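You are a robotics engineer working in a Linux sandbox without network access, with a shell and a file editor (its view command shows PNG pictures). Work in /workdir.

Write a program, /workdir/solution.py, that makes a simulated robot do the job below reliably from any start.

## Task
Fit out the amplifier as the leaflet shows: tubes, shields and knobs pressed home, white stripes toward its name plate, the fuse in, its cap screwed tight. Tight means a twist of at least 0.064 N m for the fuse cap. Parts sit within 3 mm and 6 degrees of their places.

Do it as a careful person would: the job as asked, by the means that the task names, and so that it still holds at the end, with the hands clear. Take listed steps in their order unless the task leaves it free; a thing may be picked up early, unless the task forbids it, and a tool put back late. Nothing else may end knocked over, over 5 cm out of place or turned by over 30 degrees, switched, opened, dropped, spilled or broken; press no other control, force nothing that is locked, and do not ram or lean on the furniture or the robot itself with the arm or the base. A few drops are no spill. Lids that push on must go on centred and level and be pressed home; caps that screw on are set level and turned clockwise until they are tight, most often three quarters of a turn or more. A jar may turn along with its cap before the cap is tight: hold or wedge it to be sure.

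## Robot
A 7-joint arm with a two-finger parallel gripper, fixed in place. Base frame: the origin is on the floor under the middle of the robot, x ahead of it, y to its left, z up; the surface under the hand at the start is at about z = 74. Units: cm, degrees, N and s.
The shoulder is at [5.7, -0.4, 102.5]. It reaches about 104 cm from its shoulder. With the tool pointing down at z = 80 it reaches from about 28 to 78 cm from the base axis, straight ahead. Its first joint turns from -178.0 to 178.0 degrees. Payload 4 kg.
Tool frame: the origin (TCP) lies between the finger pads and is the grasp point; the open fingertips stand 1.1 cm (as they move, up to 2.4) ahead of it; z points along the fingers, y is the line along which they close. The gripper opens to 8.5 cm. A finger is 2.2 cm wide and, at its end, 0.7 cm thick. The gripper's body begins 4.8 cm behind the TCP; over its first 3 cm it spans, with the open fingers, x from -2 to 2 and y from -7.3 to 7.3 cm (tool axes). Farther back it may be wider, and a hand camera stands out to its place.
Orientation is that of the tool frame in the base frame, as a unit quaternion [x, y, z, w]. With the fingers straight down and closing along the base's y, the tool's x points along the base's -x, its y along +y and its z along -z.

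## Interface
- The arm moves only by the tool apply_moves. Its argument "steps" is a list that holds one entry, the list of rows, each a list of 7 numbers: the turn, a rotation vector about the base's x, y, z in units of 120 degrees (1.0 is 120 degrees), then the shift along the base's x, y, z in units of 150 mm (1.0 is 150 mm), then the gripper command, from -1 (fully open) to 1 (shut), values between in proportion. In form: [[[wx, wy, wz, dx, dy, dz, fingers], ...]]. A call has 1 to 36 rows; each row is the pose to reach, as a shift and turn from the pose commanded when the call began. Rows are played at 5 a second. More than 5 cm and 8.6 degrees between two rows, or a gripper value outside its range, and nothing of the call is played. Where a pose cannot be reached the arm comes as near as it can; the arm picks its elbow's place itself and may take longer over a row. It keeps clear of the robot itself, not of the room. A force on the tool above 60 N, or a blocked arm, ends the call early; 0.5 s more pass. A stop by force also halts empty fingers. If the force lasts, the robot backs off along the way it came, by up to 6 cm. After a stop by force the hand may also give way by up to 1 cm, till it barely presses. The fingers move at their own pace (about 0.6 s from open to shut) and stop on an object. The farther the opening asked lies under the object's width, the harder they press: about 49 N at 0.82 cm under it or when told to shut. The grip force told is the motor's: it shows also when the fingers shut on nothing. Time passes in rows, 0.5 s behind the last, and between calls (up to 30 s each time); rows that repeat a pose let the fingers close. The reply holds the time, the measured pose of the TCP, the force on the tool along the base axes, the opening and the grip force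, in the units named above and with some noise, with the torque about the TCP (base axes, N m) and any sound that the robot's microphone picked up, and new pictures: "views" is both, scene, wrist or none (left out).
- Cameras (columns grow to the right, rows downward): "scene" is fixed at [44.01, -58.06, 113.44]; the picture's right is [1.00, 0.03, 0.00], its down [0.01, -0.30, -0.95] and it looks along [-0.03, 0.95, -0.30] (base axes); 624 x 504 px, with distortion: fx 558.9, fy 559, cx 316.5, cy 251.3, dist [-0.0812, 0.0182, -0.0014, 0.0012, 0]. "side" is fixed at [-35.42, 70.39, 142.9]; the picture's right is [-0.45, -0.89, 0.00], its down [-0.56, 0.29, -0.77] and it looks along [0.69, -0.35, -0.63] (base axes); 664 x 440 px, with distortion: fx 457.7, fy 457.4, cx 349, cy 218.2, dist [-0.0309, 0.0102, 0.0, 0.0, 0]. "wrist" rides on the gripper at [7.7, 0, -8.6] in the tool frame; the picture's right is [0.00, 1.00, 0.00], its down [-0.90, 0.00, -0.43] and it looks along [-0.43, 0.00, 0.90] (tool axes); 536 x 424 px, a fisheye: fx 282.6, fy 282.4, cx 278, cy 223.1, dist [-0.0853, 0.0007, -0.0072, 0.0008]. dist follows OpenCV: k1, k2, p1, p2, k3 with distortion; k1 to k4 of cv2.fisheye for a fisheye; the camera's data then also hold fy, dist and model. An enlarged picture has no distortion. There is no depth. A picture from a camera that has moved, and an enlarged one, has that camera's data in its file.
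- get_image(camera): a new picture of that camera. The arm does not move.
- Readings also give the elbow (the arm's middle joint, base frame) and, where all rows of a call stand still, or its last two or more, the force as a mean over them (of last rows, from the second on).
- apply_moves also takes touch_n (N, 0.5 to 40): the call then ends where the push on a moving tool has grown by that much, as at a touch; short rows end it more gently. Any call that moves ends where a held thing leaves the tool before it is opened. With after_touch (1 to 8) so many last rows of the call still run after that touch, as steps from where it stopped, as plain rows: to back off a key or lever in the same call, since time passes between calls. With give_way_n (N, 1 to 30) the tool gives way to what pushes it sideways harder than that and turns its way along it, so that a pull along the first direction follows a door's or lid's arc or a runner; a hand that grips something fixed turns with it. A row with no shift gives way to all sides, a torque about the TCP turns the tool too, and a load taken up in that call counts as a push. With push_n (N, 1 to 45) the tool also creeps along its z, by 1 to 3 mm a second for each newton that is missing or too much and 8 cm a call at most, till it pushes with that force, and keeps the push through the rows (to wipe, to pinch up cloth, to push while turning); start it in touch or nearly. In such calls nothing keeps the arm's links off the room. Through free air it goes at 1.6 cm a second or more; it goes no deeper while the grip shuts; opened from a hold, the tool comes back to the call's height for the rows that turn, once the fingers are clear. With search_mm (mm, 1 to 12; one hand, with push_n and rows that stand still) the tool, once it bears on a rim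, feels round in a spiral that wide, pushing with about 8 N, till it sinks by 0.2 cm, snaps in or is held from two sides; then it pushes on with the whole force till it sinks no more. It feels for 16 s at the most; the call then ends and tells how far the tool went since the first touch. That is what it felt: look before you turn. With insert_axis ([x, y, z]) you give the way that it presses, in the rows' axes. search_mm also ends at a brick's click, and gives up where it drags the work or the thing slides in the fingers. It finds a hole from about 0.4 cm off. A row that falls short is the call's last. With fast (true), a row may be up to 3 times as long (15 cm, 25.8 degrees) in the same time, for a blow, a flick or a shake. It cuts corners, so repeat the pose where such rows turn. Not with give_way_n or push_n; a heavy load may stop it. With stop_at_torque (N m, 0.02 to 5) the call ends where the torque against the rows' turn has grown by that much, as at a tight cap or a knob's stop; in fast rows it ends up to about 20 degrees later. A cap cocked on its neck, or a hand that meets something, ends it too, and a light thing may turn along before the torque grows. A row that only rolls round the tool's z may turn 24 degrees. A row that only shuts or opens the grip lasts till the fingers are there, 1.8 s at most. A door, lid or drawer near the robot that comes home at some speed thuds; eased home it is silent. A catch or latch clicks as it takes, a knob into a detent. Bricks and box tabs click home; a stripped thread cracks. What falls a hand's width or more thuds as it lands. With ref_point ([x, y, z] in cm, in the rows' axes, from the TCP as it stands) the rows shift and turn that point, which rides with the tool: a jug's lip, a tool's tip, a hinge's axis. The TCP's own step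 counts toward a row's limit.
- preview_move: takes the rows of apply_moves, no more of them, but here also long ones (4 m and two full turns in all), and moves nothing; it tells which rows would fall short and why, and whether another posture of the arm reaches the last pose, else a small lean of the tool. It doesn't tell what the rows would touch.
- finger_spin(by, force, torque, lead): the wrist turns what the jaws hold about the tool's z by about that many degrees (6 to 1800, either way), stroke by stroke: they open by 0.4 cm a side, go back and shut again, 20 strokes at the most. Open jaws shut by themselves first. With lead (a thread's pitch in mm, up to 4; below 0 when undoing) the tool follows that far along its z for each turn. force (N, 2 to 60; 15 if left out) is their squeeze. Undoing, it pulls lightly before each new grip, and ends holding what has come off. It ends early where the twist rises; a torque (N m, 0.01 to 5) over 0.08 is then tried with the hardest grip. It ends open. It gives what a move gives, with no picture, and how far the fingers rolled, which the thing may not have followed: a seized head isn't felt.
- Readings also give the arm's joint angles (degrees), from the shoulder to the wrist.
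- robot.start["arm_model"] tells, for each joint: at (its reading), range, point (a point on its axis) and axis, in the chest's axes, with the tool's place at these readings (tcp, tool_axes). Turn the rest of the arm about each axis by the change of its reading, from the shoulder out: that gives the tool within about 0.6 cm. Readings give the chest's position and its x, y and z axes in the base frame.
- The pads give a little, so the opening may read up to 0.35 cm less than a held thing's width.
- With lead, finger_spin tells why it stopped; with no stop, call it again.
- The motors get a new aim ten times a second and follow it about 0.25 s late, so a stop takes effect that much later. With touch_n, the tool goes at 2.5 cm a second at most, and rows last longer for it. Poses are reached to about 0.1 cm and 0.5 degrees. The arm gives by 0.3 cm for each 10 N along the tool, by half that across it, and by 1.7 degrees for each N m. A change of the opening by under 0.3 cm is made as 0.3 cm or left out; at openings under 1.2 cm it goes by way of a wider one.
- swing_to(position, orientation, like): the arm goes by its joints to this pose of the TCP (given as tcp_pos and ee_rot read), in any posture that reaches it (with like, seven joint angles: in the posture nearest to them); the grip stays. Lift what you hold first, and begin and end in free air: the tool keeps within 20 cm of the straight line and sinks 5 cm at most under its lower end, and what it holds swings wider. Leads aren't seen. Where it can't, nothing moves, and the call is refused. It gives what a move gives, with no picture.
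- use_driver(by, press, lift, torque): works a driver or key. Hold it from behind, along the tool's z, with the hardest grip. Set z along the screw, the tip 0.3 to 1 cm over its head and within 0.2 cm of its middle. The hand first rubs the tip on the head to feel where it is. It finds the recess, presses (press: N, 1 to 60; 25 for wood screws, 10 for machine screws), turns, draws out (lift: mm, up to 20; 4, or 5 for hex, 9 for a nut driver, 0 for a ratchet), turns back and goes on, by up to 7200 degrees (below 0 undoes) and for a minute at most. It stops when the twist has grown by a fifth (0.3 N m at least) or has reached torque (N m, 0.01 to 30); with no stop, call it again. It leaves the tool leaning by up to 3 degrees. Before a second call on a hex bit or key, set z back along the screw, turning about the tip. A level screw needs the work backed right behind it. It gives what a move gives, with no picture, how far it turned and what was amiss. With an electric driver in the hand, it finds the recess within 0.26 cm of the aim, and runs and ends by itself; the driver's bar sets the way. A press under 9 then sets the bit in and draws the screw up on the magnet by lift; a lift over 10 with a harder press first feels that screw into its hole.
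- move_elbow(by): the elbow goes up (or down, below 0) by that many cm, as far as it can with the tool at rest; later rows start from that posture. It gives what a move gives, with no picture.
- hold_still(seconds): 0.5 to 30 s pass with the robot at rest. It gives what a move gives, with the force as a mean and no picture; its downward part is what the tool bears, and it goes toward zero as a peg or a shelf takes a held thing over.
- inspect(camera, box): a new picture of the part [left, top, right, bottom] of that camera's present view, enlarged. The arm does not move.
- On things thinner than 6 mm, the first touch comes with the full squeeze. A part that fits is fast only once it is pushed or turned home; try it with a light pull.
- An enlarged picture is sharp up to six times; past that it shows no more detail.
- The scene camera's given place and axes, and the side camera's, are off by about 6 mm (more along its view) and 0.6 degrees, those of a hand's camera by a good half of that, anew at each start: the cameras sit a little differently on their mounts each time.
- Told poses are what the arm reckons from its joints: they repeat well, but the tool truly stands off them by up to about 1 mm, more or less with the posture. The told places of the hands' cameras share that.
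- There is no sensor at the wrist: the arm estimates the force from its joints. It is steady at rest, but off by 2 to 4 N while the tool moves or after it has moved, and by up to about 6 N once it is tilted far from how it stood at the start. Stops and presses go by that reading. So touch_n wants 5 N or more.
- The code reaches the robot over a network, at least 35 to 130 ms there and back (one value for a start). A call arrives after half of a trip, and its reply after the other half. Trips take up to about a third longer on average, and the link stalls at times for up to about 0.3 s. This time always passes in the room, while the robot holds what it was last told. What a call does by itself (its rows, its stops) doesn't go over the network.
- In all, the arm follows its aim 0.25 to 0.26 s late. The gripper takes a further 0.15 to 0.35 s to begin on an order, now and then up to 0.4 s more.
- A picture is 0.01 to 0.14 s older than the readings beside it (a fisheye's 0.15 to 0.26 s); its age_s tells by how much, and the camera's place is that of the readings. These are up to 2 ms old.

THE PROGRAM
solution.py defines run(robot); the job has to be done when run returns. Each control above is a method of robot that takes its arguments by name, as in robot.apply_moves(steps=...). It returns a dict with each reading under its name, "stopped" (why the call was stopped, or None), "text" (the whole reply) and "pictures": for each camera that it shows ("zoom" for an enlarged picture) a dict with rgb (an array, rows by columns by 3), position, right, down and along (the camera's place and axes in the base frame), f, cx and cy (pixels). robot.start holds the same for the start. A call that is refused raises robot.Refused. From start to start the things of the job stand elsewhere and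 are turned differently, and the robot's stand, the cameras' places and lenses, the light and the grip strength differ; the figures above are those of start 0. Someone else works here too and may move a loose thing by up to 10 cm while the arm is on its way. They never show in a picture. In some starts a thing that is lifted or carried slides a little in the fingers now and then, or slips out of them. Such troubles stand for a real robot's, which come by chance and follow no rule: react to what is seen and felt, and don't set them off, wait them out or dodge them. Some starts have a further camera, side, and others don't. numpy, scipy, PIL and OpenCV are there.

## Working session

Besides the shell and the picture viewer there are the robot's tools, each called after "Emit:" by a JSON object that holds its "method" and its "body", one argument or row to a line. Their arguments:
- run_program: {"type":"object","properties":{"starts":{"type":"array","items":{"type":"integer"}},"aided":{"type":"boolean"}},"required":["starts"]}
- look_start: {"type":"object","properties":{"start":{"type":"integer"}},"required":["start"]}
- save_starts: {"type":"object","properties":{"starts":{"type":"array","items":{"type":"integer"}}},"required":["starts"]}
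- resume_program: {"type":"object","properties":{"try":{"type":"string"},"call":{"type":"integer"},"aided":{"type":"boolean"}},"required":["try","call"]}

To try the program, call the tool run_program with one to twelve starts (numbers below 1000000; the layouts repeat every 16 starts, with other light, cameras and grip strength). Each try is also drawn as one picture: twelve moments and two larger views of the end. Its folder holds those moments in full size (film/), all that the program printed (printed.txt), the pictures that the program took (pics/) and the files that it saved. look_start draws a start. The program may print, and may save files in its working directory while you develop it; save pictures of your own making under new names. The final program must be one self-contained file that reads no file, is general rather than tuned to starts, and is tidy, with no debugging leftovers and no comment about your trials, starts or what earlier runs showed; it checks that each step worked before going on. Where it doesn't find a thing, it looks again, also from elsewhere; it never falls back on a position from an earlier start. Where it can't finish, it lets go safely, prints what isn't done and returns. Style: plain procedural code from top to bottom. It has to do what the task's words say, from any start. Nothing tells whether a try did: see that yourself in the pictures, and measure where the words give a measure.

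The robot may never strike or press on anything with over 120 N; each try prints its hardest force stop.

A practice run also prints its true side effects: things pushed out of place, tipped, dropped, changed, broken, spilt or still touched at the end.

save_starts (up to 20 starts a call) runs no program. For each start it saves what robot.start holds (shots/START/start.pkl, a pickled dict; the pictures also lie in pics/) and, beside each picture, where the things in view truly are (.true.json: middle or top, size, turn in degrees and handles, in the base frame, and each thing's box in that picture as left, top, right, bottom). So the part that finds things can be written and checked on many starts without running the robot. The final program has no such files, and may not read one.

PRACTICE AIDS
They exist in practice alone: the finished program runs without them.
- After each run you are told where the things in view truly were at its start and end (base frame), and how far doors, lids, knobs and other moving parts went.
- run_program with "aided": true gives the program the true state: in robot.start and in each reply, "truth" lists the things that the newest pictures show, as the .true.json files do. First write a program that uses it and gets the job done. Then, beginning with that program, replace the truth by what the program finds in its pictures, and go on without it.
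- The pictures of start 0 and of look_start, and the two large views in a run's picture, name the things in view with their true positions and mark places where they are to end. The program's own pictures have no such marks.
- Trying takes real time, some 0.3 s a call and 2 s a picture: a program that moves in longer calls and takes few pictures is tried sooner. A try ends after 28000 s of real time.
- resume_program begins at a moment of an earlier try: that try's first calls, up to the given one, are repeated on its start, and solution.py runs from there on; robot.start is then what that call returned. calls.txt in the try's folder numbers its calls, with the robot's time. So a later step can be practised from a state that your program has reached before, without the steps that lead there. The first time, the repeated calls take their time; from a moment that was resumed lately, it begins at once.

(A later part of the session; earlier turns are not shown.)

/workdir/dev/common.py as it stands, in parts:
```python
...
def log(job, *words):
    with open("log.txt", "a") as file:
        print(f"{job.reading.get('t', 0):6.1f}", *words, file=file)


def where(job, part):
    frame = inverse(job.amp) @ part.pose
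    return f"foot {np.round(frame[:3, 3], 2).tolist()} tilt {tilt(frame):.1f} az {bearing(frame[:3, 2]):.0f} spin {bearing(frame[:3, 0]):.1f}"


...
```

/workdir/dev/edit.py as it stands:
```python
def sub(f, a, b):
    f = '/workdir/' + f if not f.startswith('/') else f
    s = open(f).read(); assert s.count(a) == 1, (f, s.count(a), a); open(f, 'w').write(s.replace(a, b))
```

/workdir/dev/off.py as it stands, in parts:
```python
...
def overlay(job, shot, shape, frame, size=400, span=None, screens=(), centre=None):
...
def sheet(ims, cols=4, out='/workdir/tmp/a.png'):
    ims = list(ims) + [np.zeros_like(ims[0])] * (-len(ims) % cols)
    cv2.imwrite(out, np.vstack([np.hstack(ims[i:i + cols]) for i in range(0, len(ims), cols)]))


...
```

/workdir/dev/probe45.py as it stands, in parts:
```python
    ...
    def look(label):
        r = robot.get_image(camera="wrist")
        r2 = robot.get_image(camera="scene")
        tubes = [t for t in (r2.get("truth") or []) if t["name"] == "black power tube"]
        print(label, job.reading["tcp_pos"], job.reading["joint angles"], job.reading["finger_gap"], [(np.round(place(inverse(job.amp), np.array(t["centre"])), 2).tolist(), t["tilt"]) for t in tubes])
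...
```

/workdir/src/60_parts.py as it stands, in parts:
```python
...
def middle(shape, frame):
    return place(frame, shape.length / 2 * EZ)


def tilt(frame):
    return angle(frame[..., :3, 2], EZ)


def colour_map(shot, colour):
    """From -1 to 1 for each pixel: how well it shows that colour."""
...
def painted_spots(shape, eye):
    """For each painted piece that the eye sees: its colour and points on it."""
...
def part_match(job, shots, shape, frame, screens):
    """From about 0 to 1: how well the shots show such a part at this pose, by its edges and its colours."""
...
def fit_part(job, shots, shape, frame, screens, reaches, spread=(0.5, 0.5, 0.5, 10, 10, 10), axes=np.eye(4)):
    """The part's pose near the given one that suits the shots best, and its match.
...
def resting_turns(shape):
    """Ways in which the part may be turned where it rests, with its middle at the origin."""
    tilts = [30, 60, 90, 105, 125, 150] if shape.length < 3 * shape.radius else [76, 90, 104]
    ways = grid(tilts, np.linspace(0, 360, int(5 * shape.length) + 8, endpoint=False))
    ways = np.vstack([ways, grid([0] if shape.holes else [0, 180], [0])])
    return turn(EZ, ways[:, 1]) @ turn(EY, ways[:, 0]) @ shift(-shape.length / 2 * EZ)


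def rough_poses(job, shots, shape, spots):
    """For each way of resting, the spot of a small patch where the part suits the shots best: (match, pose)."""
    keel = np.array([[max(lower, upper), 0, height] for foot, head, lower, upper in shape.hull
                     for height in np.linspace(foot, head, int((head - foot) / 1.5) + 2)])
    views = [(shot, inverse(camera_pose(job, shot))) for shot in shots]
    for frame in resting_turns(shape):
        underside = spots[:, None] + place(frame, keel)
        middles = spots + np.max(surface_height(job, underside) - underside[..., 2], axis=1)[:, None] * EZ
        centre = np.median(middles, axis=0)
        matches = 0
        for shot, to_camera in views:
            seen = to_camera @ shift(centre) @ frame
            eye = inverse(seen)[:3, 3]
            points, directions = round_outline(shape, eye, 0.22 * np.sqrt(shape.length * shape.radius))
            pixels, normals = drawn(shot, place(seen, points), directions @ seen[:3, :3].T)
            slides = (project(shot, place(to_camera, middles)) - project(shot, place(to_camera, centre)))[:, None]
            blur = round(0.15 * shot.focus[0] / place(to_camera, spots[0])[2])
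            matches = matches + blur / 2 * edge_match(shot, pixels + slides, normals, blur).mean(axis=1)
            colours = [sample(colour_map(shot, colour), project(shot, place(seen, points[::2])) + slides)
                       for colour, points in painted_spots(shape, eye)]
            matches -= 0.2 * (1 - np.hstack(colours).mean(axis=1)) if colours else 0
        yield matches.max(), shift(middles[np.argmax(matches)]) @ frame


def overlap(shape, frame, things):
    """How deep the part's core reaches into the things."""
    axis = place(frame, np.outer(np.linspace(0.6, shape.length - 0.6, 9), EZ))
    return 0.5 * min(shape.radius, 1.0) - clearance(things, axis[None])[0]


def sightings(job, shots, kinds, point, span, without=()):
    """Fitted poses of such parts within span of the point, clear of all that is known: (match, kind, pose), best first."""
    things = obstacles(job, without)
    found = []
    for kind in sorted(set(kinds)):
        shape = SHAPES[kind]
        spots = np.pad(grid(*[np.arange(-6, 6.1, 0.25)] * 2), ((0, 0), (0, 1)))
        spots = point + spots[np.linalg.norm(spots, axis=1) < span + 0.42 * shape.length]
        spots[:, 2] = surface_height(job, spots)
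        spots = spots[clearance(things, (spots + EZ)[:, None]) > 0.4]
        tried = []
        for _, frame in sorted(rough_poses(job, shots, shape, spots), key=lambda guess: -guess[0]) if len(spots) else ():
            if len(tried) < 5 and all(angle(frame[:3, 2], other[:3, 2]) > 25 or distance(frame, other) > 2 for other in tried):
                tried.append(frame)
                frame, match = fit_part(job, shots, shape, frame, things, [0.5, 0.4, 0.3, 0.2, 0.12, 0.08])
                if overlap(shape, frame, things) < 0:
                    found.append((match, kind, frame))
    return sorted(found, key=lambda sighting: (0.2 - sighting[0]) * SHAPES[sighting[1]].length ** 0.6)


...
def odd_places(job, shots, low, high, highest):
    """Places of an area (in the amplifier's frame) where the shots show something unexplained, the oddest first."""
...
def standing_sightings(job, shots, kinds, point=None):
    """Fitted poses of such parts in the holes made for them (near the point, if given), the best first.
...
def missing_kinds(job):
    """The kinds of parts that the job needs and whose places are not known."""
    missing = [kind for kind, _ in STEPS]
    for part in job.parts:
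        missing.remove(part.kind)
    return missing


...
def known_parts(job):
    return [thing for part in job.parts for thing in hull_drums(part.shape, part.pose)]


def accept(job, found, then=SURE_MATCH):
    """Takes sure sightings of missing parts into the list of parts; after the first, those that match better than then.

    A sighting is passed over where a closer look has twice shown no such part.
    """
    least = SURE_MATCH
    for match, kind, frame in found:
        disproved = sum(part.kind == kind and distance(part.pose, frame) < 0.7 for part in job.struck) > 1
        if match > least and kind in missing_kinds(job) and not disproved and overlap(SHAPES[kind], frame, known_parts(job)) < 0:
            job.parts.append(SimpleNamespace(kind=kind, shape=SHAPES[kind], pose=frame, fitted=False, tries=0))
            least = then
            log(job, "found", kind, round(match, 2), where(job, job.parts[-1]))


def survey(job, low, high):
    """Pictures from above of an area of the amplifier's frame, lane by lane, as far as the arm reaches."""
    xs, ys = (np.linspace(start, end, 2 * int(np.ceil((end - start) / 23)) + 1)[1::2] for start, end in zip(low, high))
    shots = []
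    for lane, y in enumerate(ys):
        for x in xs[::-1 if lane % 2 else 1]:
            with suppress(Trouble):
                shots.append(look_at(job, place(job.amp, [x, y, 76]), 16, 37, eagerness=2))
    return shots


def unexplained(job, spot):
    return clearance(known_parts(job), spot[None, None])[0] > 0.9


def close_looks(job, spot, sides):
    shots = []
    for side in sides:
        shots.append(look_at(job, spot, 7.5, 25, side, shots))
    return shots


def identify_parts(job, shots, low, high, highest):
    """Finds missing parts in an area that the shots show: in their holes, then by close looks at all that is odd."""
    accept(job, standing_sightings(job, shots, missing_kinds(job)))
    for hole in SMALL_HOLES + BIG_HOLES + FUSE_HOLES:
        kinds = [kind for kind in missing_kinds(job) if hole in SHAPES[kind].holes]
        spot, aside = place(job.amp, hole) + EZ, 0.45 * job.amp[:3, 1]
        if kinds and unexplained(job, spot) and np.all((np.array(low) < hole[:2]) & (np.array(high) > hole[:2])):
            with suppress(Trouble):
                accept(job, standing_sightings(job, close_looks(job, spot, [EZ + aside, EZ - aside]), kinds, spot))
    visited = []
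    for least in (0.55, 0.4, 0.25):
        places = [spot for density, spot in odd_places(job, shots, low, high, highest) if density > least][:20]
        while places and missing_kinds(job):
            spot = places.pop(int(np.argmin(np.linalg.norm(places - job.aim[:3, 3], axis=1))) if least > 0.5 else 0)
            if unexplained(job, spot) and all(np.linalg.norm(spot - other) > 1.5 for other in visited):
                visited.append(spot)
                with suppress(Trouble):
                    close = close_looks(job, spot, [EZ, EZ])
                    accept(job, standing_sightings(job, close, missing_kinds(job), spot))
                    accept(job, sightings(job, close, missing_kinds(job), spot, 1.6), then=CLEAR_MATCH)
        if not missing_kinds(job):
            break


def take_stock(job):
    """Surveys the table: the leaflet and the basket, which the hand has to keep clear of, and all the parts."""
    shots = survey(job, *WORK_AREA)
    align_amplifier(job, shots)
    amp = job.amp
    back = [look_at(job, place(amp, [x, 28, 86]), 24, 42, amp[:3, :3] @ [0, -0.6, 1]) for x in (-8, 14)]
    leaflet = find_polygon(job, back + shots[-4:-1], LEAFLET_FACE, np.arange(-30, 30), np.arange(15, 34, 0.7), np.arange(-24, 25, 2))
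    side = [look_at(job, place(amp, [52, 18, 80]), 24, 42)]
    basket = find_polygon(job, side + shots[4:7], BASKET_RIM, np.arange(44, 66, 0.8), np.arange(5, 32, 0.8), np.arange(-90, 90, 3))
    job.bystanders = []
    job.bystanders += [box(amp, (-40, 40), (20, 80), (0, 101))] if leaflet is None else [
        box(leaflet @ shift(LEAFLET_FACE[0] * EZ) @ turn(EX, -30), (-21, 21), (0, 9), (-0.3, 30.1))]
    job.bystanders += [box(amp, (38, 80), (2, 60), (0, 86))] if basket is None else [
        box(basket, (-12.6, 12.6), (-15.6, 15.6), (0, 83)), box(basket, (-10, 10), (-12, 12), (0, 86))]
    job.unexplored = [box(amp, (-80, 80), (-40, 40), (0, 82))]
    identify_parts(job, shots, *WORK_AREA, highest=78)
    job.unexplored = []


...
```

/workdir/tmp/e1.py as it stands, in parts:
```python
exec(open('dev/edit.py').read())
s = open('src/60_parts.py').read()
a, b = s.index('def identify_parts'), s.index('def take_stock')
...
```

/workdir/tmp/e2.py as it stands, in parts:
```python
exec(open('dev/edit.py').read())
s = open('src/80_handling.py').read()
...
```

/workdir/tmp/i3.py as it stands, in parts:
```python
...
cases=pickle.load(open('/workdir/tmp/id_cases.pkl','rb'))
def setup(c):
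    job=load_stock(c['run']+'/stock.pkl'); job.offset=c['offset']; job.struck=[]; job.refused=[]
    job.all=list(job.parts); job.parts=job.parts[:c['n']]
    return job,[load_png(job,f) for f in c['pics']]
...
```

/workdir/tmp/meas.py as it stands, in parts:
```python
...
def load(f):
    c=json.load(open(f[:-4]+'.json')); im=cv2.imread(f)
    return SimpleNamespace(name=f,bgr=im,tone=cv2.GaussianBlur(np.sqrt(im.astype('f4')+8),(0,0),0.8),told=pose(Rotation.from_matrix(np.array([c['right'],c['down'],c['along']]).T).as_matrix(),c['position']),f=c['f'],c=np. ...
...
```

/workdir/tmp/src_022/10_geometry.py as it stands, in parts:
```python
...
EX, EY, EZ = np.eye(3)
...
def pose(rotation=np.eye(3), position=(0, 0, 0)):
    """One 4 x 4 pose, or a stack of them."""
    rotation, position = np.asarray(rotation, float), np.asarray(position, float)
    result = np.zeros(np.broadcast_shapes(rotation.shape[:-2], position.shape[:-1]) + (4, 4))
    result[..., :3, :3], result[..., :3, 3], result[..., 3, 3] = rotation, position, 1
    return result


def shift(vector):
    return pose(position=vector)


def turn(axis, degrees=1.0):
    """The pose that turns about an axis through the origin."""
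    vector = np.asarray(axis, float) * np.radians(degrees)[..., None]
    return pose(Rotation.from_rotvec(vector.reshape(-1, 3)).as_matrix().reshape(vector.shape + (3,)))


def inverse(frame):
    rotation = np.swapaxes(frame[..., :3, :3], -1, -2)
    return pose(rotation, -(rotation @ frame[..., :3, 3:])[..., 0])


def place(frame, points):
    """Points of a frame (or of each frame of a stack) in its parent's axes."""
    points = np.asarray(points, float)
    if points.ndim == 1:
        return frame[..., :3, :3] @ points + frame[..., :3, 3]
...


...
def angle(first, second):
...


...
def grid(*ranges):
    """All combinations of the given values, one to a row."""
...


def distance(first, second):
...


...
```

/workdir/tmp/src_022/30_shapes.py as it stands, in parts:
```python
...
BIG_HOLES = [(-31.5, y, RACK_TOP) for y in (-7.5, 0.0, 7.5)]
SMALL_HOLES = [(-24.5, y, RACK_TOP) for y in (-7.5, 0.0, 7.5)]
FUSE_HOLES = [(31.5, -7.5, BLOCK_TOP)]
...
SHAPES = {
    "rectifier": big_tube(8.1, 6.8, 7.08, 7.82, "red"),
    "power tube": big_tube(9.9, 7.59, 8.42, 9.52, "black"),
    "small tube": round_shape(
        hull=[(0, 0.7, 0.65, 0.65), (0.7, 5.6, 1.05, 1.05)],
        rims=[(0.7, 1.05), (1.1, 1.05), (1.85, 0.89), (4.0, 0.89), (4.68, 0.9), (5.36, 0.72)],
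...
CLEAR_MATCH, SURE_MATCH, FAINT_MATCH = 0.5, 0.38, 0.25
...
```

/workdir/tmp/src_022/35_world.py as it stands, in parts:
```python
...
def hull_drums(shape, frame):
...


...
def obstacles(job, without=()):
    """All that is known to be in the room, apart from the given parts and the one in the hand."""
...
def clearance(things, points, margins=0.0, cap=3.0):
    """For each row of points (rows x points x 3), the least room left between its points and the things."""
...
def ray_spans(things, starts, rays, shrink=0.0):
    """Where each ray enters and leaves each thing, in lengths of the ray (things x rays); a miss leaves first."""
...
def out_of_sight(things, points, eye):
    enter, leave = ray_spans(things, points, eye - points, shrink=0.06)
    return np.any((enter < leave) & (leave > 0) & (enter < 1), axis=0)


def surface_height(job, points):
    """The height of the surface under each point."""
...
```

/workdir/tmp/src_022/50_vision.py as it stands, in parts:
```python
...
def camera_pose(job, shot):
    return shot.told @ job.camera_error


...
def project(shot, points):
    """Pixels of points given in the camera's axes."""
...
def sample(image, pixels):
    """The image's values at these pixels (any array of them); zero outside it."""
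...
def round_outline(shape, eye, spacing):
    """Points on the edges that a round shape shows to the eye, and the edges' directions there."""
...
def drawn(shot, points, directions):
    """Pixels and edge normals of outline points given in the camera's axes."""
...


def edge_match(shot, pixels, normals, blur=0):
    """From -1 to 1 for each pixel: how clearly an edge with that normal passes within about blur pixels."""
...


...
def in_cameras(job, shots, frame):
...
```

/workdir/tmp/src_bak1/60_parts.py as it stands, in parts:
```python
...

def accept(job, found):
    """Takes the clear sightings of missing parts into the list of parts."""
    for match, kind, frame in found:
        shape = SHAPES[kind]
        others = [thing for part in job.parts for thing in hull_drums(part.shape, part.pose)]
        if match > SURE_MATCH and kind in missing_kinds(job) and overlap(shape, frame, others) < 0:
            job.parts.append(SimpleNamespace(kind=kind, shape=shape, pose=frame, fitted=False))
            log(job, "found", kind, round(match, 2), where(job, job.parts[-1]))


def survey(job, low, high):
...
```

View /workdir/tmp/a.png

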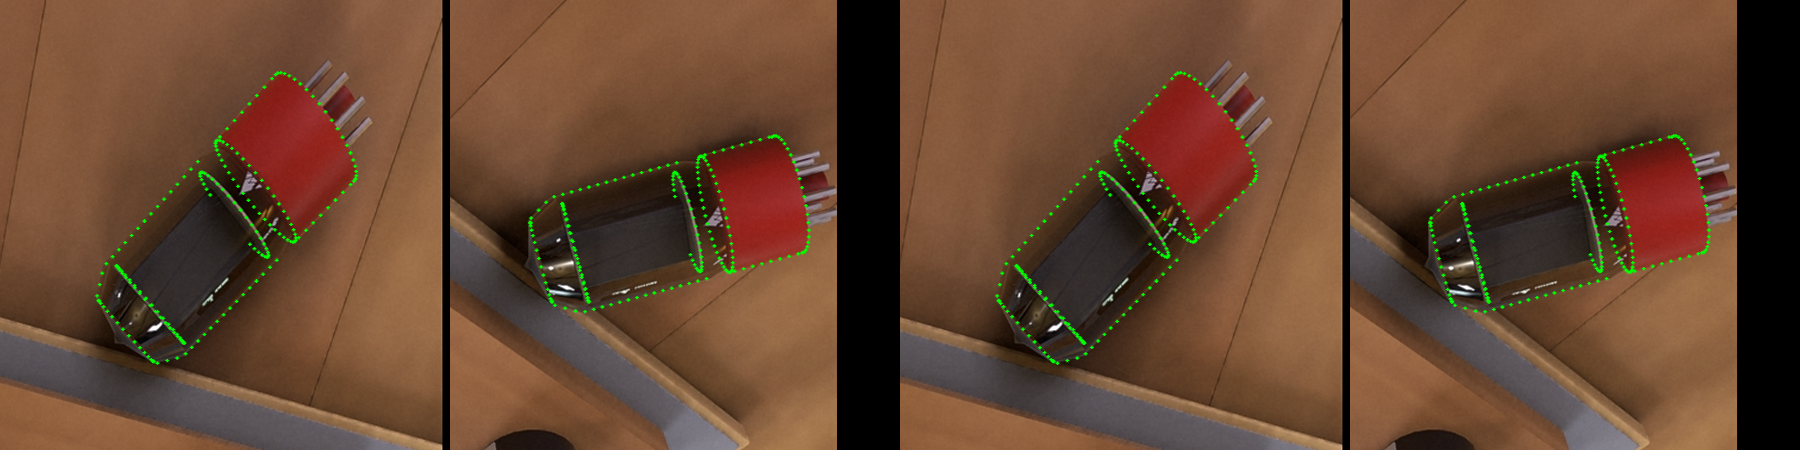

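```bash
cd /workdir; for r in runs/027_start{96,100,101,103}; do python3 -c "
import pickle,glob,sys
f=['$r/stock.pkl']+sorted(glob.glob('$r/state_*.pkl'))
print([pickle.load(open(x,'rb'))['rss'] for x in f][:24])"; done
cat > tmp/e3.py <<'EOF'
exec(open('dev/edit.py').read())
f='src/60_parts.py'
sub(f, '''            if len(tried) < 5 and all(angle(frame[:3, 2], other[:3, 2]) > 25 or distance(frame, other) > 2 for other in tried):
''', '''            new = all(angle(frame[:3, 2], other[:3, 2]) > 25 or distance(frame, other) > 2 for other in tried)
            if len(tried) < (10 if new else 5):
''')
sub(f, '''    return sorted(found, key=lambda sighting: (0.2 - sighting[0]) * SHAPES[sighting[1]].length ** 0.6)
''', '''    return ranked(found)
''')
sub(f, '''def sightings(job, shots, kinds, point, span, without=()):''', '''def ranked(found):
    """Sightings (match, kind, pose) with the best first; a long part explains more than a short one."""
    return sorted(found, key=lambda sighting: (0.2 - sighting[0]) * SHAPES[sighting[1]].length ** 0.6)


def sightings(job, shots, kinds, point, span, without=()):''')
sub(f, '''clear of all that is known: (match, kind, pose), best first."""''', '''clear of all that is known, the best first."""''')
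s = open(f).read()
a, b = s.index('def accept'), s.index('def survey')
s = s[:a] + '''def accept(job, found):
    """Takes sure sightings of missing parts into the list of parts, but not where a closer look has twice shown none."""
    for match, kind, frame in found:
        disproved = sum(part.kind == kind and distance(part.pose, frame) < 0.7 for part in job.struck) > 1
        if match > SURE_MATCH and kind in missing_kinds(job) and not disproved and overlap(SHAPES[kind], frame, known_parts(job)) < 0:
            job.parts.append(SimpleNamespace(kind=kind, shape=SHAPES[kind], pose=frame, fitted=False, tries=0))
            log(job, "found", kind, round(match, 2), where(job, job.parts[-1])) if SHAPES[kind].length > 4 else None


''' + s[b:]
a, b = s.index('def identify_parts'), s.index('def take_stock')
s = s[:a] + '''def check_holes(job, shots, low, high):
    """Finds missing parts that stand in the holes of an area: in the shots, else by close looks."""
    accept(job, standing_sightings(job, shots, missing_kinds(job)))
    for hole in SMALL_HOLES + BIG_HOLES + FUSE_HOLES:
        kinds = [kind for kind in missing_kinds(job) if hole in SHAPES[kind].holes]
        spot, aside = place(job.amp, hole) + EZ, 0.45 * job.amp[:3, 1]
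        if kinds and unexplained(job, spot) and np.all((np.array(low) < hole[:2]) & (np.array(high) > hole[:2])):
            with suppress(Trouble):
                accept(job, standing_sightings(job, close_looks(job, spot, [EZ + aside, EZ - aside]), kinds, spot))


def identify_parts(job, shots, low, high, highest):
    """Finds missing parts in an area that the shots show: in their holes, then by close looks at all that is odd.

    A piece of a tube can pass for a cap or a knob, so the short parts are chosen anew after each look.
    """
    check_holes(job, shots, low, high)
    before, found, visited = len(job.parts), [], []
    for least in (0.55, 0.4, 0.25):
        places = [spot for density, spot in odd_places(job, shots, low, high, highest) if density > least][:20]
        while places and missing_kinds(job):
            spot = places.pop(int(np.argmin(np.linalg.norm(places - job.aim[:3, 3], axis=1))) if least > 0.5 else 0)
            if unexplained(job, spot) and all(np.linalg.norm(spot - other) > 1.5 for other in visited):
                visited.append(spot)
                with suppress(Trouble):
                    close = close_looks(job, spot, [EZ, EZ])
                    job.parts[before:] = [part for part in job.parts[before:] if part.shape.length > 4]
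                    accept(job, standing_sightings(job, close, missing_kinds(job), spot))
                    sure = [seen for seen in sightings(job, close, missing_kinds(job), spot, 1.6) if seen[0] > SURE_MATCH]
                    found += sure[:1] + [seen for seen in sure[1:] if seen[0] > CLEAR_MATCH]
                    accept(job, ranked(found))
                    log(job, "seen", np.round(place(inverse(job.amp), spot), 1), [(kind, round(match, 2)) for match, kind, _ in sure])
        if not missing_kinds(job):
            break
    log(job, "listed", [(part.kind, where(job, part)) for part in job.parts[before:] if part.shape.length < 4])


''' + s[b:]
open(f, 'w').write(s)
EOF
python3 tmp/e3.py
cat > tmp/i6.py <<'EOF'
exec(open('/workdir/tmp/i3.py').read().split("if __name__")[0])
rows=[]
for c in cases[int(sys.argv[1])::2]:
    job,shots=setup(c); p=job.all[c['n']]; kind=c['kind']; mid=middle(p.shape,p.pose)
    if c['run'].endswith('104') and kind=='fuse cap': kind='rectifier'; mid=np.array([5.3,74.4,75.6])
    v=(c['spot']-mid)*[1,1,0]; spot=c['spot']-v+v*min(1,(0.8+0.38*SHAPES[kind].length)/np.linalg.norm(v))
    job.parts=[q for q in job.parts if q.shape.length>4]
    t0=time.time()
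    found=sightings(job,shots,['rectifier','power tube','shield','knob','fuse cap'],spot,1.6)
    here=[x for x in found if overlap(SHAPES[x[1]],x[2],hull_drums(p.shape,p.pose))>0]
    top=here[0]; other=[x for x in here if x[1]!=kind]
    sc=lambda x:(x[0]-0.2)*SHAPES[x[1]].length**0.6
    rows.append([top[0],c['match'],time.time()-t0])
    if top[1]!=kind or top[0]<0.48 or top[0]<c['match']-0.05 or (other and sc(other[0])>0.7*sc(top)) or top[0]>c['match']+0.08:
        print(c['run'][-12:],kind,c['match'],'->',top[1],round(top[0],2),'| other',other and (other[0][1],round(other[0][0],2)),flush=True)
print(np.mean(rows,0))
EOF
(python3 tmp/i6.py 0 > tmp/o0.txt 2>&1 &  python3 tmp/i6.py 1 > tmp/o1.txt 2>&1; wait); cat tmp/o0.txt tmp/o1.txt
```

```text
[456, 456, 456, 456, 456, 456, 456, 456, 456, 456, 456, 456, 456, 456, 456, 456, 456, 456, 456, 456, 456, 456]
[375, 375, 375, 375, 375, 375, 375, 375, 375, 375, 375, 375, 375, 375, 375, 375, 375, 375, 375, 375, 485, 485, 516, 516]
[376, 376, 376, 376, 376, 376, 376, 376, 376, 376, 376, 376, 376, 376, 376, 376, 376, 376, 376, 376, 376]
[452, 452, 452, 452, 452, 452, 452, 452, 452, 452, 452, 452, 452, 452, 452, 452, 452, 452, 452, 452]
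Still running in the background as job /tmp/bash_jobs.1000/a84fbbb5dd68 (pid 10051).
```

```bash
cd /workdir; cat tmp/o0.txt tmp/o1.txt; cat /tmp/bash_jobs.1000/a84fbbb5dd68/rc; ps aux | grep i6 | head
```

```text
/021_start19 shield 0.46 -> shield 0.62 | other ('knob', np.float64(-0.03))
/022_start26 power tube 0.47 -> power tube 0.48 | other ('fuse cap', np.float64(0.32))
/022_start29 shield 0.67 -> fuse cap -0.08 | other ('fuse cap', np.float64(-0.08))
/022_start29 power tube 0.71 -> power tube 0.38 | other ('knob', np.float64(0.28))
/022_start31 rectifier 0.44 -> rectifier 0.44 | other ('fuse cap', np.float64(0.21))
/022_start35 power tube 0.64 -> fuse cap 0.34 | other ('fuse cap', np.float64(0.34))
/022_start42 power tube 0.56 -> power tube 0.26 | other ('knob', np.float64(0.27))
/022_start44 power tube 0.42 -> power tube 0.68 | other ('fuse cap', np.float64(0.4))
027_start102 rectifier 0.47 -> rectifier 0.47 | other ('fuse cap', np.float64(0.37))
027_start109 shield 0.7 -> shield 0.6 | other ('fuse cap', np.float64(0.34))
[0.65 0.66 6.33]
/021_start19 power tube 0.62 -> knob 0.34 | other ('knob', np.float64(0.34))
/021_start24 knob 0.76 -> knob 0.71 | other ('fuse cap', np.float64(0.2))
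/021_start24 shield 0.56 -> shield 0.73 | other ('knob', np.float64(0.24))
/021_start27 shield 0.48 -> shield 0.48 | other ('knob', np.float64(0.14))
/022_start31 shield 0.45 -> shield 0.66 | other ('fuse cap', np.float64(0.36))
/022_start31 power tube 0.47 -> power tube 0.47 | other ('fuse cap', np.float64(0.27))
/022_start34 knob 0.6 -> knob 0.47 | other ('fuse cap', np.float64(0.17))
/022_start34 rectifier 0.41 -> rectifier 0.41 | other ('fuse cap', np.float64(0.34))
/022_start39 shield 0.53 -> shield 0.44 | other ('power tube', np.float64(0.19))
027_start103 rectifier 0.4 -> rectifier 0.61 | other ('fuse cap', np.float64(0.48))
027_start105 knob 0.74 -> knob 0.74 | other ('shield', np.float64(0.41))
/027_start98 rectifier 0.46 -> rectifier 0.46 | other ('fuse cap', np.float64(0.35))
[0.66 0.66 6.42]
0
agent    10300  0.0  0.0   4320  2604 ?        S    06:07   0:00 grep i6
```

```bash
cd /workdir; cat > tmp/e4.py <<'EOF'
exec(open('dev/edit.py').read())
f='src/60_parts.py'
s = open(f).read()
a, b = s.index('def rough_poses'), s.index('def overlap')
s = s[:a] + '''def rough_matches(views, shape, frame, middles):
    """Roughly how well the part, so turned, suits the views (shot, way into its camera) at each of these nearby middles."""
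    centre, matches = np.median(middles, axis=0), 0
    for shot, to_camera in views:
        seen = to_camera @ shift(centre) @ frame
        eye = inverse(seen)[:3, 3]
        points, directions = round_outline(shape, eye, 0.22 * np.sqrt(shape.length * shape.radius))
        pixels, normals = drawn(shot, place(seen, points), directions @ seen[:3, :3].T)
        slides = (project(shot, place(to_camera, middles)) - project(shot, place(to_camera, centre)))[:, None]
        blur = round(0.15 * shot.focus[0] / place(to_camera, centre)[2] / 2) * 2
        matches = matches + blur / 2 * edge_match(shot, pixels + slides, normals, blur).mean(axis=1)
        colours = [sample(colour_map(shot, colour), project(shot, place(seen, points[::2])) + slides)
                   for colour, points in painted_spots(shape, eye)]
        matches -= 0.2 * (1 - np.hstack(colours).mean(axis=1)) if colours else 0
    return matches


def rough_poses(job, shots, shape, point, span, things):
    """For each way of resting, the free spots where the part passes near the point and suits the shots best: (match, pose)."""
    keel = np.array([[max(lower, upper), 0, height] for foot, head, lower, upper in shape.hull
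                     for height in np.linspace(foot, head, int((head - foot) / 1.5) + 2)])
    views = [(shot, inverse(camera_pose(job, shot))) for shot in shots]
    free = point + grid(*[np.arange(-6, 6.1, 0.25)] * 2, [0])
    free[:, 2] = surface_height(job, free)
    free = free[clearance(things, (free + EZ)[:, None]) > 0.4]
    shares = [-0.3, 0, 0.3] if shape.length > 6 else [0]
    for frame in resting_turns(shape):
        for share in shares:
            offsets = (free - point - share * shape.length * frame[:3, 2])[:, :2]
            spots = free[np.linalg.norm(offsets, axis=1) < span + 0.42 * shape.length / len(shares)]
            if len(spots):
                underside = spots[:, None] + place(frame, keel)
                middles = spots + np.max(surface_height(job, underside) - underside[..., 2], axis=1)[:, None] * EZ
                matches = rough_matches(views, shape, frame, middles)
                yield matches.max(), shift(middles[np.argmax(matches)]) @ frame


''' + s[b:]
a, b = s.index('        spots = np.pad(grid(*[np.arange(-6, 6.1'), s.index('            new = all(angle')
s = s[:a] + '''        tried = []
        for _, frame in sorted(rough_poses(job, shots, shape, point, span, things), key=lambda guess: -guess[0]):
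''' + s[b:]
s = s.replace("blur = round(0.15 * shot.focus[0] / place(to_camera, centre)[2] / 2) * 2", "blur = round(0.15 * shot.focus[0] / distance(shot.told, shift(point)))").replace("blur = round(0.15 * shot.focus[0] / distance(shot.told, shift(point)))", "BLUR")
s = s.replace('''    for shot, to_camera in views:
        seen = to_camera @ shift(centre) @ frame''', '''    for shot, to_camera, blur in views:
        seen = to_camera @ shift(centre) @ frame''').replace("        BLUR\n", "")
s = s.replace("the views (shot, way into its camera) at each", "the views (shot, to camera, blur) at each")
s = s.replace('''    views = [(shot, inverse(camera_pose(job, shot))) for shot in shots]
''', '''    views = [(shot, to_camera, round(0.15 * shot.focus[0] / place(to_camera, point)[2]))
             for shot, to_camera in zip(shots, in_cameras(job, shots, np.eye(4)))]
''')
open(f, 'w').write(s)
EOF
python3 tmp/e4.py; sed -n '/^def sightings/,/^def oddness/p' src/60_parts.py
sed -i 's/^    job,shots=setup(c); p=job.all/    if c["kind"] in ("knob","fuse cap") and not c["run"].endswith("104") or c["kind"]=="shield" and c["match"]>0.68: continue\n    job,shots=setup(c); p=job.all/' tmp/i6.py
(python3 tmp/i6.py 0 > tmp/o0.txt 2>&1 &  python3 tmp/i6.py 1 > tmp/o1.txt 2>&1; wait); cat tmp/o0.txt tmp/o1.txt
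```

```text
def sightings(job, shots, kinds, point, span, without=()):
    """Fitted poses of such parts within span of the point, clear of all that is known, the best first."""
    things = obstacles(job, without)
    found = []
    for kind in sorted(set(kinds)):
        shape = SHAPES[kind]
        tried = []
        for _, frame in sorted(rough_poses(job, shots, shape, point, span, things), key=lambda guess: -guess[0]):
            new = all(angle(frame[:3, 2], other[:3, 2]) > 25 or distance(frame, other) > 2 for other in tried)
            if len(tried) < (10 if new else 5):
                tried.append(frame)
                frame, match = fit_part(job, shots, shape, frame, things, [0.5, 0.4, 0.3, 0.2, 0.12, 0.08])
                if overlap(shape, frame, things) < 0:
                    found.append((match, kind, frame))
    return ranked(found)


def oddness(job, shot, spots, things):
/021_start19 shield 0.46 -> shield 0.62 | other ('knob', np.float64(-0.03))
/022_start26 power tube 0.47 -> power tube 0.48 | other ('shield', np.float64(0.28))
/022_start29 shield 0.67 -> fuse cap 0.06 | other ('fuse cap', np.float64(0.06))
/022_start29 power tube 0.71 -> power tube 0.32 | other ('knob', np.float64(0.28))
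/022_start31 rectifier 0.44 -> rectifier 0.44 | other ('fuse cap', np.float64(0.21))
/022_start35 power tube 0.64 -> power tube 0.32 | other ('fuse cap', np.float64(0.34))
/022_start44 power tube 0.42 -> power tube 0.68 | other ('fuse cap', np.float64(0.4))
027_start102 rectifier 0.47 -> rectifier 0.47 | other ('fuse cap', np.float64(0.37))
[0.58 0.6  8.87]
/021_start24 shield 0.56 -> shield 0.73 | other ('knob', np.float64(0.24))
/021_start27 shield 0.48 -> shield 0.48 | other ('knob', np.float64(0.14))
/022_start31 shield 0.45 -> shield 0.67 | other ('fuse cap', np.float64(0.36))
/022_start31 power tube 0.47 -> power tube 0.47 | other ('fuse cap', np.float64(0.27))
/022_start34 rectifier 0.41 -> rectifier 0.41 | other ('fuse cap', np.float64(0.34))
/022_start39 shield 0.53 -> knob 0.17 | other ('knob', np.float64(0.17))
/022_start42 shield 0.67 -> shield 0.36 | other ('knob', np.float64(-0.01))
027_start103 rectifier 0.4 -> rectifier 0.6 | other ('fuse cap', np.float64(0.48))
/027_start98 rectifier 0.46 -> rectifier 0.46 | other ('fuse cap', np.float64(0.35))
[0.59 0.59 8.76]
```

```bash
cd /workdir; cat > tmp/i7.py <<'EOF'
exec(open('/workdir/tmp/i3.py').read().split("if __name__")[0])
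ims=[]
for r,k,m0 in (('022_start29','shield',0.67),('022_start29','power tube',0.71),('022_start35','power tube',0.64),('022_start39','shield',0.53),('022_start42','shield',0.67)):
    c=[c for c in cases if c['run'].endswith(r) and c['kind']==k and c['match']==m0][0]
    job,shots=setup(c); p=job.all[c['n']]; mid=middle(p.shape,p.pose); things=obstacles(job)
    v=(c['spot']-mid)*[1,1,0]; spot=c['spot']-v+v*min(1,(0.8+0.38*p.shape.length)/np.linalg.norm(v))
    print(r,k,'spot in part',place(inverse(p.pose),spot)-p.shape.length/2*EZ,'tilt',tilt(p.pose).round(),place(inverse(job.amp),mid),part_match(job,shots,p.shape,p.pose,things))
    rough=sorted(rough_poses(job,shots,p.shape,spot,1.6,things),key=lambda g:-g[0])
    print('   ',[(round(float(m),2),round(float(angle(f[:3,2],p.pose[:3,2]))),round(float(np.linalg.norm(middle(p.shape,f)-mid)),1)) for m,f in rough[:10]])
    ims+=[overlay(job,shots[0],p.shape,p.pose,400,9,centre=spot)]
sheet(ims,5)
EOF
python3 tmp/i7.py
```

```text
022_start29 shield spot in part [ 1.01 -2.86 -1.44] tilt 90.0 [ 10.12 -13.21  76.62] 0.671085516520036
    [(1.47, 125, 8.0), (1.25, 55, 8.0), (1.2, 134, 8.0), (1.11, 116, 8.0), (1.08, 37, 7.8), (1.03, 64, 8.0), (1.01, 143, 7.8), (0.98, 46, 8.0), (0.84, 132, 8.1), (0.84, 124, 8.1)]
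022_start29 power tube spot in part [ 1.14 -3.13 -0.78] tilt 90.0 [-29.54 -13.46  76.76] 0.7114403649561208
    [(1.05, 3, 0.5), (0.74, 14, 1.2), (0.68, 15, 1.4), (0.64, 16, 1.3), (0.64, 85, 2.6), (0.61, 3, 0.5), (0.6, 9, 1.0), (0.6, 79, 4.1), (0.59, 85, 4.0), (0.58, 92, 2.5)]
022_start35 power tube spot in part [ 1.17 -1.81 -4.2 ] tilt 90.0 [-20.64 -12.65  76.77] 0.6362724013124127
    [(0.58, 15, 1.3), (0.53, 99, 4.3), (0.53, 11, 0.6), (0.5, 93, 4.8), (0.48, 160, 5.8), (0.47, 93, 5.1), (0.46, 78, 4.3), (0.45, 156, 7.4), (0.45, 17, 1.3), (0.45, 105, 4.9)]
022_start39 shield spot in part [1.72 2.78 1.58] tilt 90.0 [-17.89 -10.78  77.28] 0.5258376971245828
    [(1.74, 180, 5.0), (1.4, 0, 5.4), (1.38, 171, 1.1), (1.17, 171, 6.1), (1.15, 9, 1.1), (1.1, 166, 5.7), (1.04, 9, 6.1), (1.02, 166, 6.0), (0.96, 171, 5.2), (0.96, 14, 5.7)]
022_start42 shield spot in part [ 0.99  1.94 -0.2 ] tilt 91.0 [35.1   1.42 76.58] 0.6715147750969482
    [(1.34, 1, 0.1), (1.07, 8, 0.2), (1.01, 15, 0.8), (0.99, 179, 0.1), (0.94, 179, 1.0), (0.92, 167, 0.5), (0.91, 13, 0.5), (0.91, 1, 0.2), (0.87, 10, 0.1), (0.86, 8, 0.2)]
```

```bash
cd /workdir; cat > tmp/i8.py <<'EOF'
exec(open('/workdir/tmp/i3.py').read().split("if __name__")[0])
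rng=np.random.default_rng(int(sys.argv[1]))
L=[0.5,0.4,0.3,0.2,0.12,0.08]
def flat(job,shots,shape,f,things,reaches):
    return fit_part(job,shots,shape,f,things,reaches,(0.5,0.5,0.01,0.1,0.1,10))[0]
modes={
 'long':lambda *a: fit_part(*a,L),
 'mid':lambda *a: fit_part(*a,[0.3,0.3,0.2,0.2,0.12,0.08]),
 'longer':lambda *a: fit_part(*a,[0.5,0.5,0.4,0.4,0.3,0.3,0.2,0.2,0.12,0.08]),
 'flat+':lambda j,s,sh,f,t: fit_part(j,s,sh,flat(j,s,sh,f,t,[0.5,0.4,0.3]),t,[0.3,0.2,0.12,0.08]),
 'flatmid+':lambda j,s,sh,f,t: fit_part(j,s,sh,flat(j,s,sh,f,t,[0.3,0.25,0.2]),t,[0.2,0.15,0.12,0.08]),
}
rows={}
for c in cases[int(sys.argv[1])::2]:
    if c['kind'] in('knob','fuse cap') or c['kind']=='shield' and rng.random()<0.6: continue
    job,shots=setup(c); p=job.all[c['n']]; things=obstacles(job)
    true,m0=fit_part(job,shots,p.shape,p.pose,things,[0.12,0.08]); mid=middle(p.shape,true)
    for k in range(6):
        f=shift(mid+np.append(rng.normal(0,0.2,2),0))@turn(EZ,rng.normal(0,3))@shift(-mid)@true
        rows.setdefault(c['kind'],[]).append([modes[m](job,shots,p.shape,f,things)[1]>m0-0.06 for m in modes])
print(list(modes))
for k,v in rows.items(): v=np.array(v); print(k,len(v),v.mean(0),'long|flatmid',(v[:,0]|v[:,4]).mean().round(2))
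EOF
(python3 tmp/i8.py 0 > tmp/o0.txt 2>&1 &  python3 tmp/i8.py 1 > tmp/o1.txt 2>&1; wait); cat tmp/o0.txt tmp/o1.txt
```

```text
['long', 'mid', 'longer', 'flat+', 'flatmid+']
shield 96 [0.92 0.76 0.92 0.94 0.78] long|flatmid 0.94
rectifier 60 [0.93 0.77 0.95 0.95 0.77] long|flatmid 0.93
power tube 102 [0.81 0.64 0.88 0.87 0.64] long|flatmid 0.85
['long', 'mid', 'longer', 'flat+', 'flatmid+']
shield 132 [0.92 0.79 0.95 0.97 0.79] long|flatmid 0.92
power tube 54 [0.91 0.69 0.98 0.94 0.72] long|flatmid 0.93
rectifier 108 [0.94 0.75 0.98 0.94 0.72] long|flatmid 0.94
```

```bash
cd /workdir; python3 - <<'EOF'
s=open('tmp/i8.py').read()
a,b=s.index("modes={"),s.index("rows={}")
s=s[:a]+'''modes={
 'longer':lambda *a: fit_part(*a,[0.5,0.5,0.4,0.4,0.3,0.3,0.2,0.2,0.12,0.08]),
 'wide':lambda *a: fit_part(*a,[0.8,0.7,0.6,0.5,0.4,0.3,0.25,0.2,0.12,0.08]),
 'wide6':lambda *a: fit_part(*a,[0.6,0.6,0.5,0.5,0.4,0.4,0.3,0.2,0.12,0.08]),
 'flatwide':lambda j,s,sh,f,t: fit_part(j,s,sh,flat(j,s,sh,f,t,[0.7,0.6,0.5,0.4,0.3]),t,[0.3,0.25,0.2,0.12,0.08]),
 'prior':lambda *a: fit_part(*a,[0.6,0.6,0.5,0.5,0.4,0.4,0.3,0.2,0.12,0.08],(0.3,0.3,0.1,2,2,5)),
}
'''+s[b:]
s=s.replace("if c['kind'] in('knob','fuse cap') or c['kind']=='shield' and rng.random()<0.6: continue","if c['kind'] in('knob','fuse cap','shield') and rng.random()<0.7: continue")
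open('tmp/i8.py','w').write(s)
EOF
(python3 tmp/i8.py 0 > tmp/o0.txt 2>&1 &  python3 tmp/i8.py 1 > tmp/o1.txt 2>&1; wait); cat tmp/o0.txt tmp/o1.txt
```

```text
['longer', 'wide', 'wide6', 'flatwide', 'prior']
rectifier 60 [0.98 0.98 0.98 0.98 0.98] long|flatmid 0.98
power tube 102 [0.86 0.86 0.86 0.93 0.91] long|flatmid 0.91
knob 78 [0.99 1.   0.99 1.   1.  ] long|flatmid 1.0
shield 48 [0.88 0.98 0.96 0.96 0.96] long|flatmid 0.96
fuse cap 18 [1. 1. 1. 1. 1.] long|flatmid 1.0
['longer', 'wide', 'wide6', 'flatwide', 'prior']
knob 48 [1. 1. 1. 1. 1.] long|flatmid 1.0
shield 120 [0.93 0.93 0.93 0.93 0.98] long|flatmid 0.98
power tube 54 [0.94 0.96 0.96 0.98 0.98] long|flatmid 0.98
rectifier 108 [0.95 0.99 0.98 0.98 0.98] long|flatmid 0.98
fuse cap 24 [0.96 1.   0.96 0.96 0.96] long|flatmid 0.96
```

```bash
cd /workdir; cat > tmp/e5.py <<'EOF'
exec(open('dev/edit.py').read())
sub('src/60_parts.py', "things, [0.5, 0.4, 0.3, 0.2, 0.12, 0.08])", "things, [0.8, 0.7, 0.6, 0.5, 0.4, 0.3, 0.25, 0.2, 0.12, 0.08])")
sub('src/35_world.py', '''    enter, leave = ray_spans(things, points, eye - points, shrink=0.06)
    return np.any((enter < leave) & (leave > 0) & (enter < 1), axis=0)
''', '''    hidden = []
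    for batch in np.array_split(points, len(points) // 2000 + 1):
        enter, leave = ray_spans(things, batch, eye - batch, shrink=0.06)
        hidden.append(np.any((enter < leave) & (leave > 0) & (enter < 1), axis=0))
    return np.concatenate(hidden)
''')
EOF
python3 tmp/e5.py; (python3 tmp/i6.py 0 > tmp/o0.txt 2>&1 &  python3 tmp/i6.py 1 > tmp/o1.txt 2>&1; wait); cat tmp/o0.txt tmp/o1.txt; ./build.sh dev/common.py; cp -r src tmp/src_028
```

```text
/021_start19 shield 0.46 -> shield 0.62 | other ('knob', np.float64(-0.04))
/022_start26 power tube 0.47 -> power tube 0.47 | other ('fuse cap', np.float64(0.36))
/022_start29 shield 0.67 -> fuse cap 0.16 | other ('fuse cap', np.float64(0.16))
/022_start29 power tube 0.71 -> power tube 0.32 | other ('fuse cap', np.float64(0.34))
/022_start31 rectifier 0.44 -> rectifier 0.45 | other ('fuse cap', np.float64(0.2))
/022_start35 power tube 0.64 -> power tube 0.37 | other ('fuse cap', np.float64(0.34))
/022_start44 power tube 0.42 -> power tube 0.68 | other ('fuse cap', np.float64(0.37))
027_start102 rectifier 0.47 -> rectifier 0.47 | other ('fuse cap', np.float64(0.44))
027_start105 power tube 0.68 -> power tube 0.58 | other ('fuse cap', np.float64(0.45))
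[0.58 0.6  8.53]
/021_start24 shield 0.56 -> shield 0.73 | other ('knob', np.float64(0.16))
/021_start27 shield 0.48 -> shield 0.48 | other ('knob', np.float64(0.14))
/022_start31 shield 0.45 -> shield 0.67 | other ('fuse cap', np.float64(0.38))
/022_start31 power tube 0.47 -> power tube 0.47 | other ('fuse cap', np.float64(0.27))
/022_start34 rectifier 0.41 -> rectifier 0.42 | other ('fuse cap', np.float64(0.34))
/022_start39 shield 0.53 -> knob 0.17 | other ('knob', np.float64(0.17))
/022_start42 shield 0.67 -> shield 0.39 | other ('fuse cap', np.float64(0.16))
027_start103 rectifier 0.4 -> rectifier 0.61 | other ('fuse cap', np.float64(0.45))
/027_start98 rectifier 0.46 -> rectifier 0.46 | other ('fuse cap', np.float64(0.37))
[0.59 0.59 8.58]
```

```bash
cd /workdir; cat > tmp/i9.py <<'EOF'
exec(open('/workdir/tmp/i3.py').read().split("if __name__")[0])
ims=[]
for r,k,m0 in (('022_start29','power tube',0.71),('022_start35','power tube',0.64),('022_start42','shield',0.67),('022_start34','rectifier',0.41)):
  for c in [c for c in cases if c['run'].endswith(r) and c['kind']==k and c['match']==m0]:
    job,shots=setup(c); p=job.all[c['n']]; mid=middle(p.shape,p.pose); things=obstacles(job)
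    v=(c['spot']-mid)*[1,1,0]; spot=c['spot']-v+v*min(1,(0.8+0.38*p.shape.length)/np.linalg.norm(v))
    print(r,k,'spot in part',place(inverse(p.pose),spot)-p.shape.length/2*EZ,place(inverse(job.amp),mid))
    rough=sorted(rough_poses(job,shots,p.shape,spot,1.6,things),key=lambda g:-g[0])
    for m,f in rough[:4]:
        g,mm=fit_part(job,shots,p.shape,f,things,[0.8, 0.7, 0.6, 0.5, 0.4, 0.3, 0.25, 0.2, 0.12, 0.08])
        print('   ',round(m,2),place(inverse(p.pose),middle(p.shape,f))-p.shape.length/2*EZ,round(angle(f[:3,2],p.pose[:3,2])),'->',round(mm,2),place(inverse(p.pose),middle(p.shape,g))-p.shape.length/2*EZ,round(angle(g[:3,2],p.pose[:3,2])),overlap(p.shape,g,things))
    ims+=[overlay(job,s,p.shape,p.pose,400,9,centre=spot) for s in shots]
sheet(ims,4)
EOF
python3 tmp/i9.py
```

```text
022_start29 power tube spot in part [ 1.14 -3.13 -0.78] [-29.54 -13.46  76.76]
    1.05 [-0.06 -0.48  0.15] 3 -> 0.32 [ 0.18 -0.43  0.02] 8 -0.78459346
    0.74 [-0.96 -0.66  0.33] 14 -> 0.2 [-0.75 -0.77  0.22] 15 -0.617586
    0.68 [-0.93 -0.47 -0.9 ] 15 -> 0.2 [-1.24 -0.56 -0.77] 10 -1.6748753
    0.64 [-0.97 -0.83 -0.2 ] 16 -> 0.32 [-0.17 -0.46 -0.05] 7 -1.071993
022_start35 power tube spot in part [ 1.17 -1.81 -4.2 ] [-20.64 -12.65  76.77]
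    0.58 [-0.87  0.1  -0.95] 15 -> 0.37 [ 0.14 -0.09 -0.36] 11 -0.1625433
    0.53 [-0.03 -2.54 -3.47] 99 -> 0.1 [ 0.02 -2.49 -3.2 ] 100 -0.66850233
    0.53 [-0.01  0.35 -0.53] 11 -> 0.34 [0.17 0.12 0.08] 4 -0.62773037
    0.5 [-0.03 -3.01 -3.77] 93 -> 0.07 [-0.3  -3.13 -3.62] 93 -0.21064377
022_start42 shield spot in part [ 0.99  1.94 -0.2 ] [35.1   1.42 76.58]
    1.34 [-0.05 -0.11  0.01] 1 -> 0.67 [-0.01  0.   -0.  ] 0 -0.8764504
    1.07 [-0.05  0.14  0.05] 8 -> 0.68 [-0.01  0.    0.  ] 0 -0.87645805
    1.01 [-0.78  0.14  0.04] 15 -> 0.68 [-0.01  0.    0.  ] 0 -0.8792733
    0.99 [-0.05 -0.11  0.01] 179 -> 0.54 [-0.01  0.   -0.  ] 180 -0.8749703
022_start42 shield spot in part [0.36 2.8  0.54] [39.09 -7.31 76.1 ]
    1.17 [-0.04  0.62 -0.21] 13 -> 0.39 [-0.16  0.3  -0.06] 7 -1.1590807
    1.16 [-0.06  0.85 -0.12] 13 -> 0.36 [-0.29  0.59 -0.18] 11 -1.2739576
    1.08 [0.21 2.67 2.11] 85 -> 0.12 [-0.09  2.5   2.2 ] 87 -1.0087472
    0.96 [-0.06  0.85 -0.12] 5 -> 0.39 [-0.17  0.29 -0.05] 6 -1.1562461
022_start34 rectifier spot in part [0.07 0.2  3.86] [-42.17   3.34  75.61]
    0.89 [ 0.04 -0.01  0.05] 1 -> 0.41 [-0. -0.  0.] 0 -1.0886041
    0.69 [ 0.04 -0.01  0.05] 6 -> 0.41 [-0. -0.  0.] 0 -1.0886194
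    0.57 [-0.65  0.09  0.4 ] 14 -> 0.41 [-0.01 -0.01  0.01] 0 -1.0908777
    0.52 [-0.65 -0.25  0.5 ] 15 -> 0.42 [-0.01 -0.01  0.01] 0 -1.0921365
```

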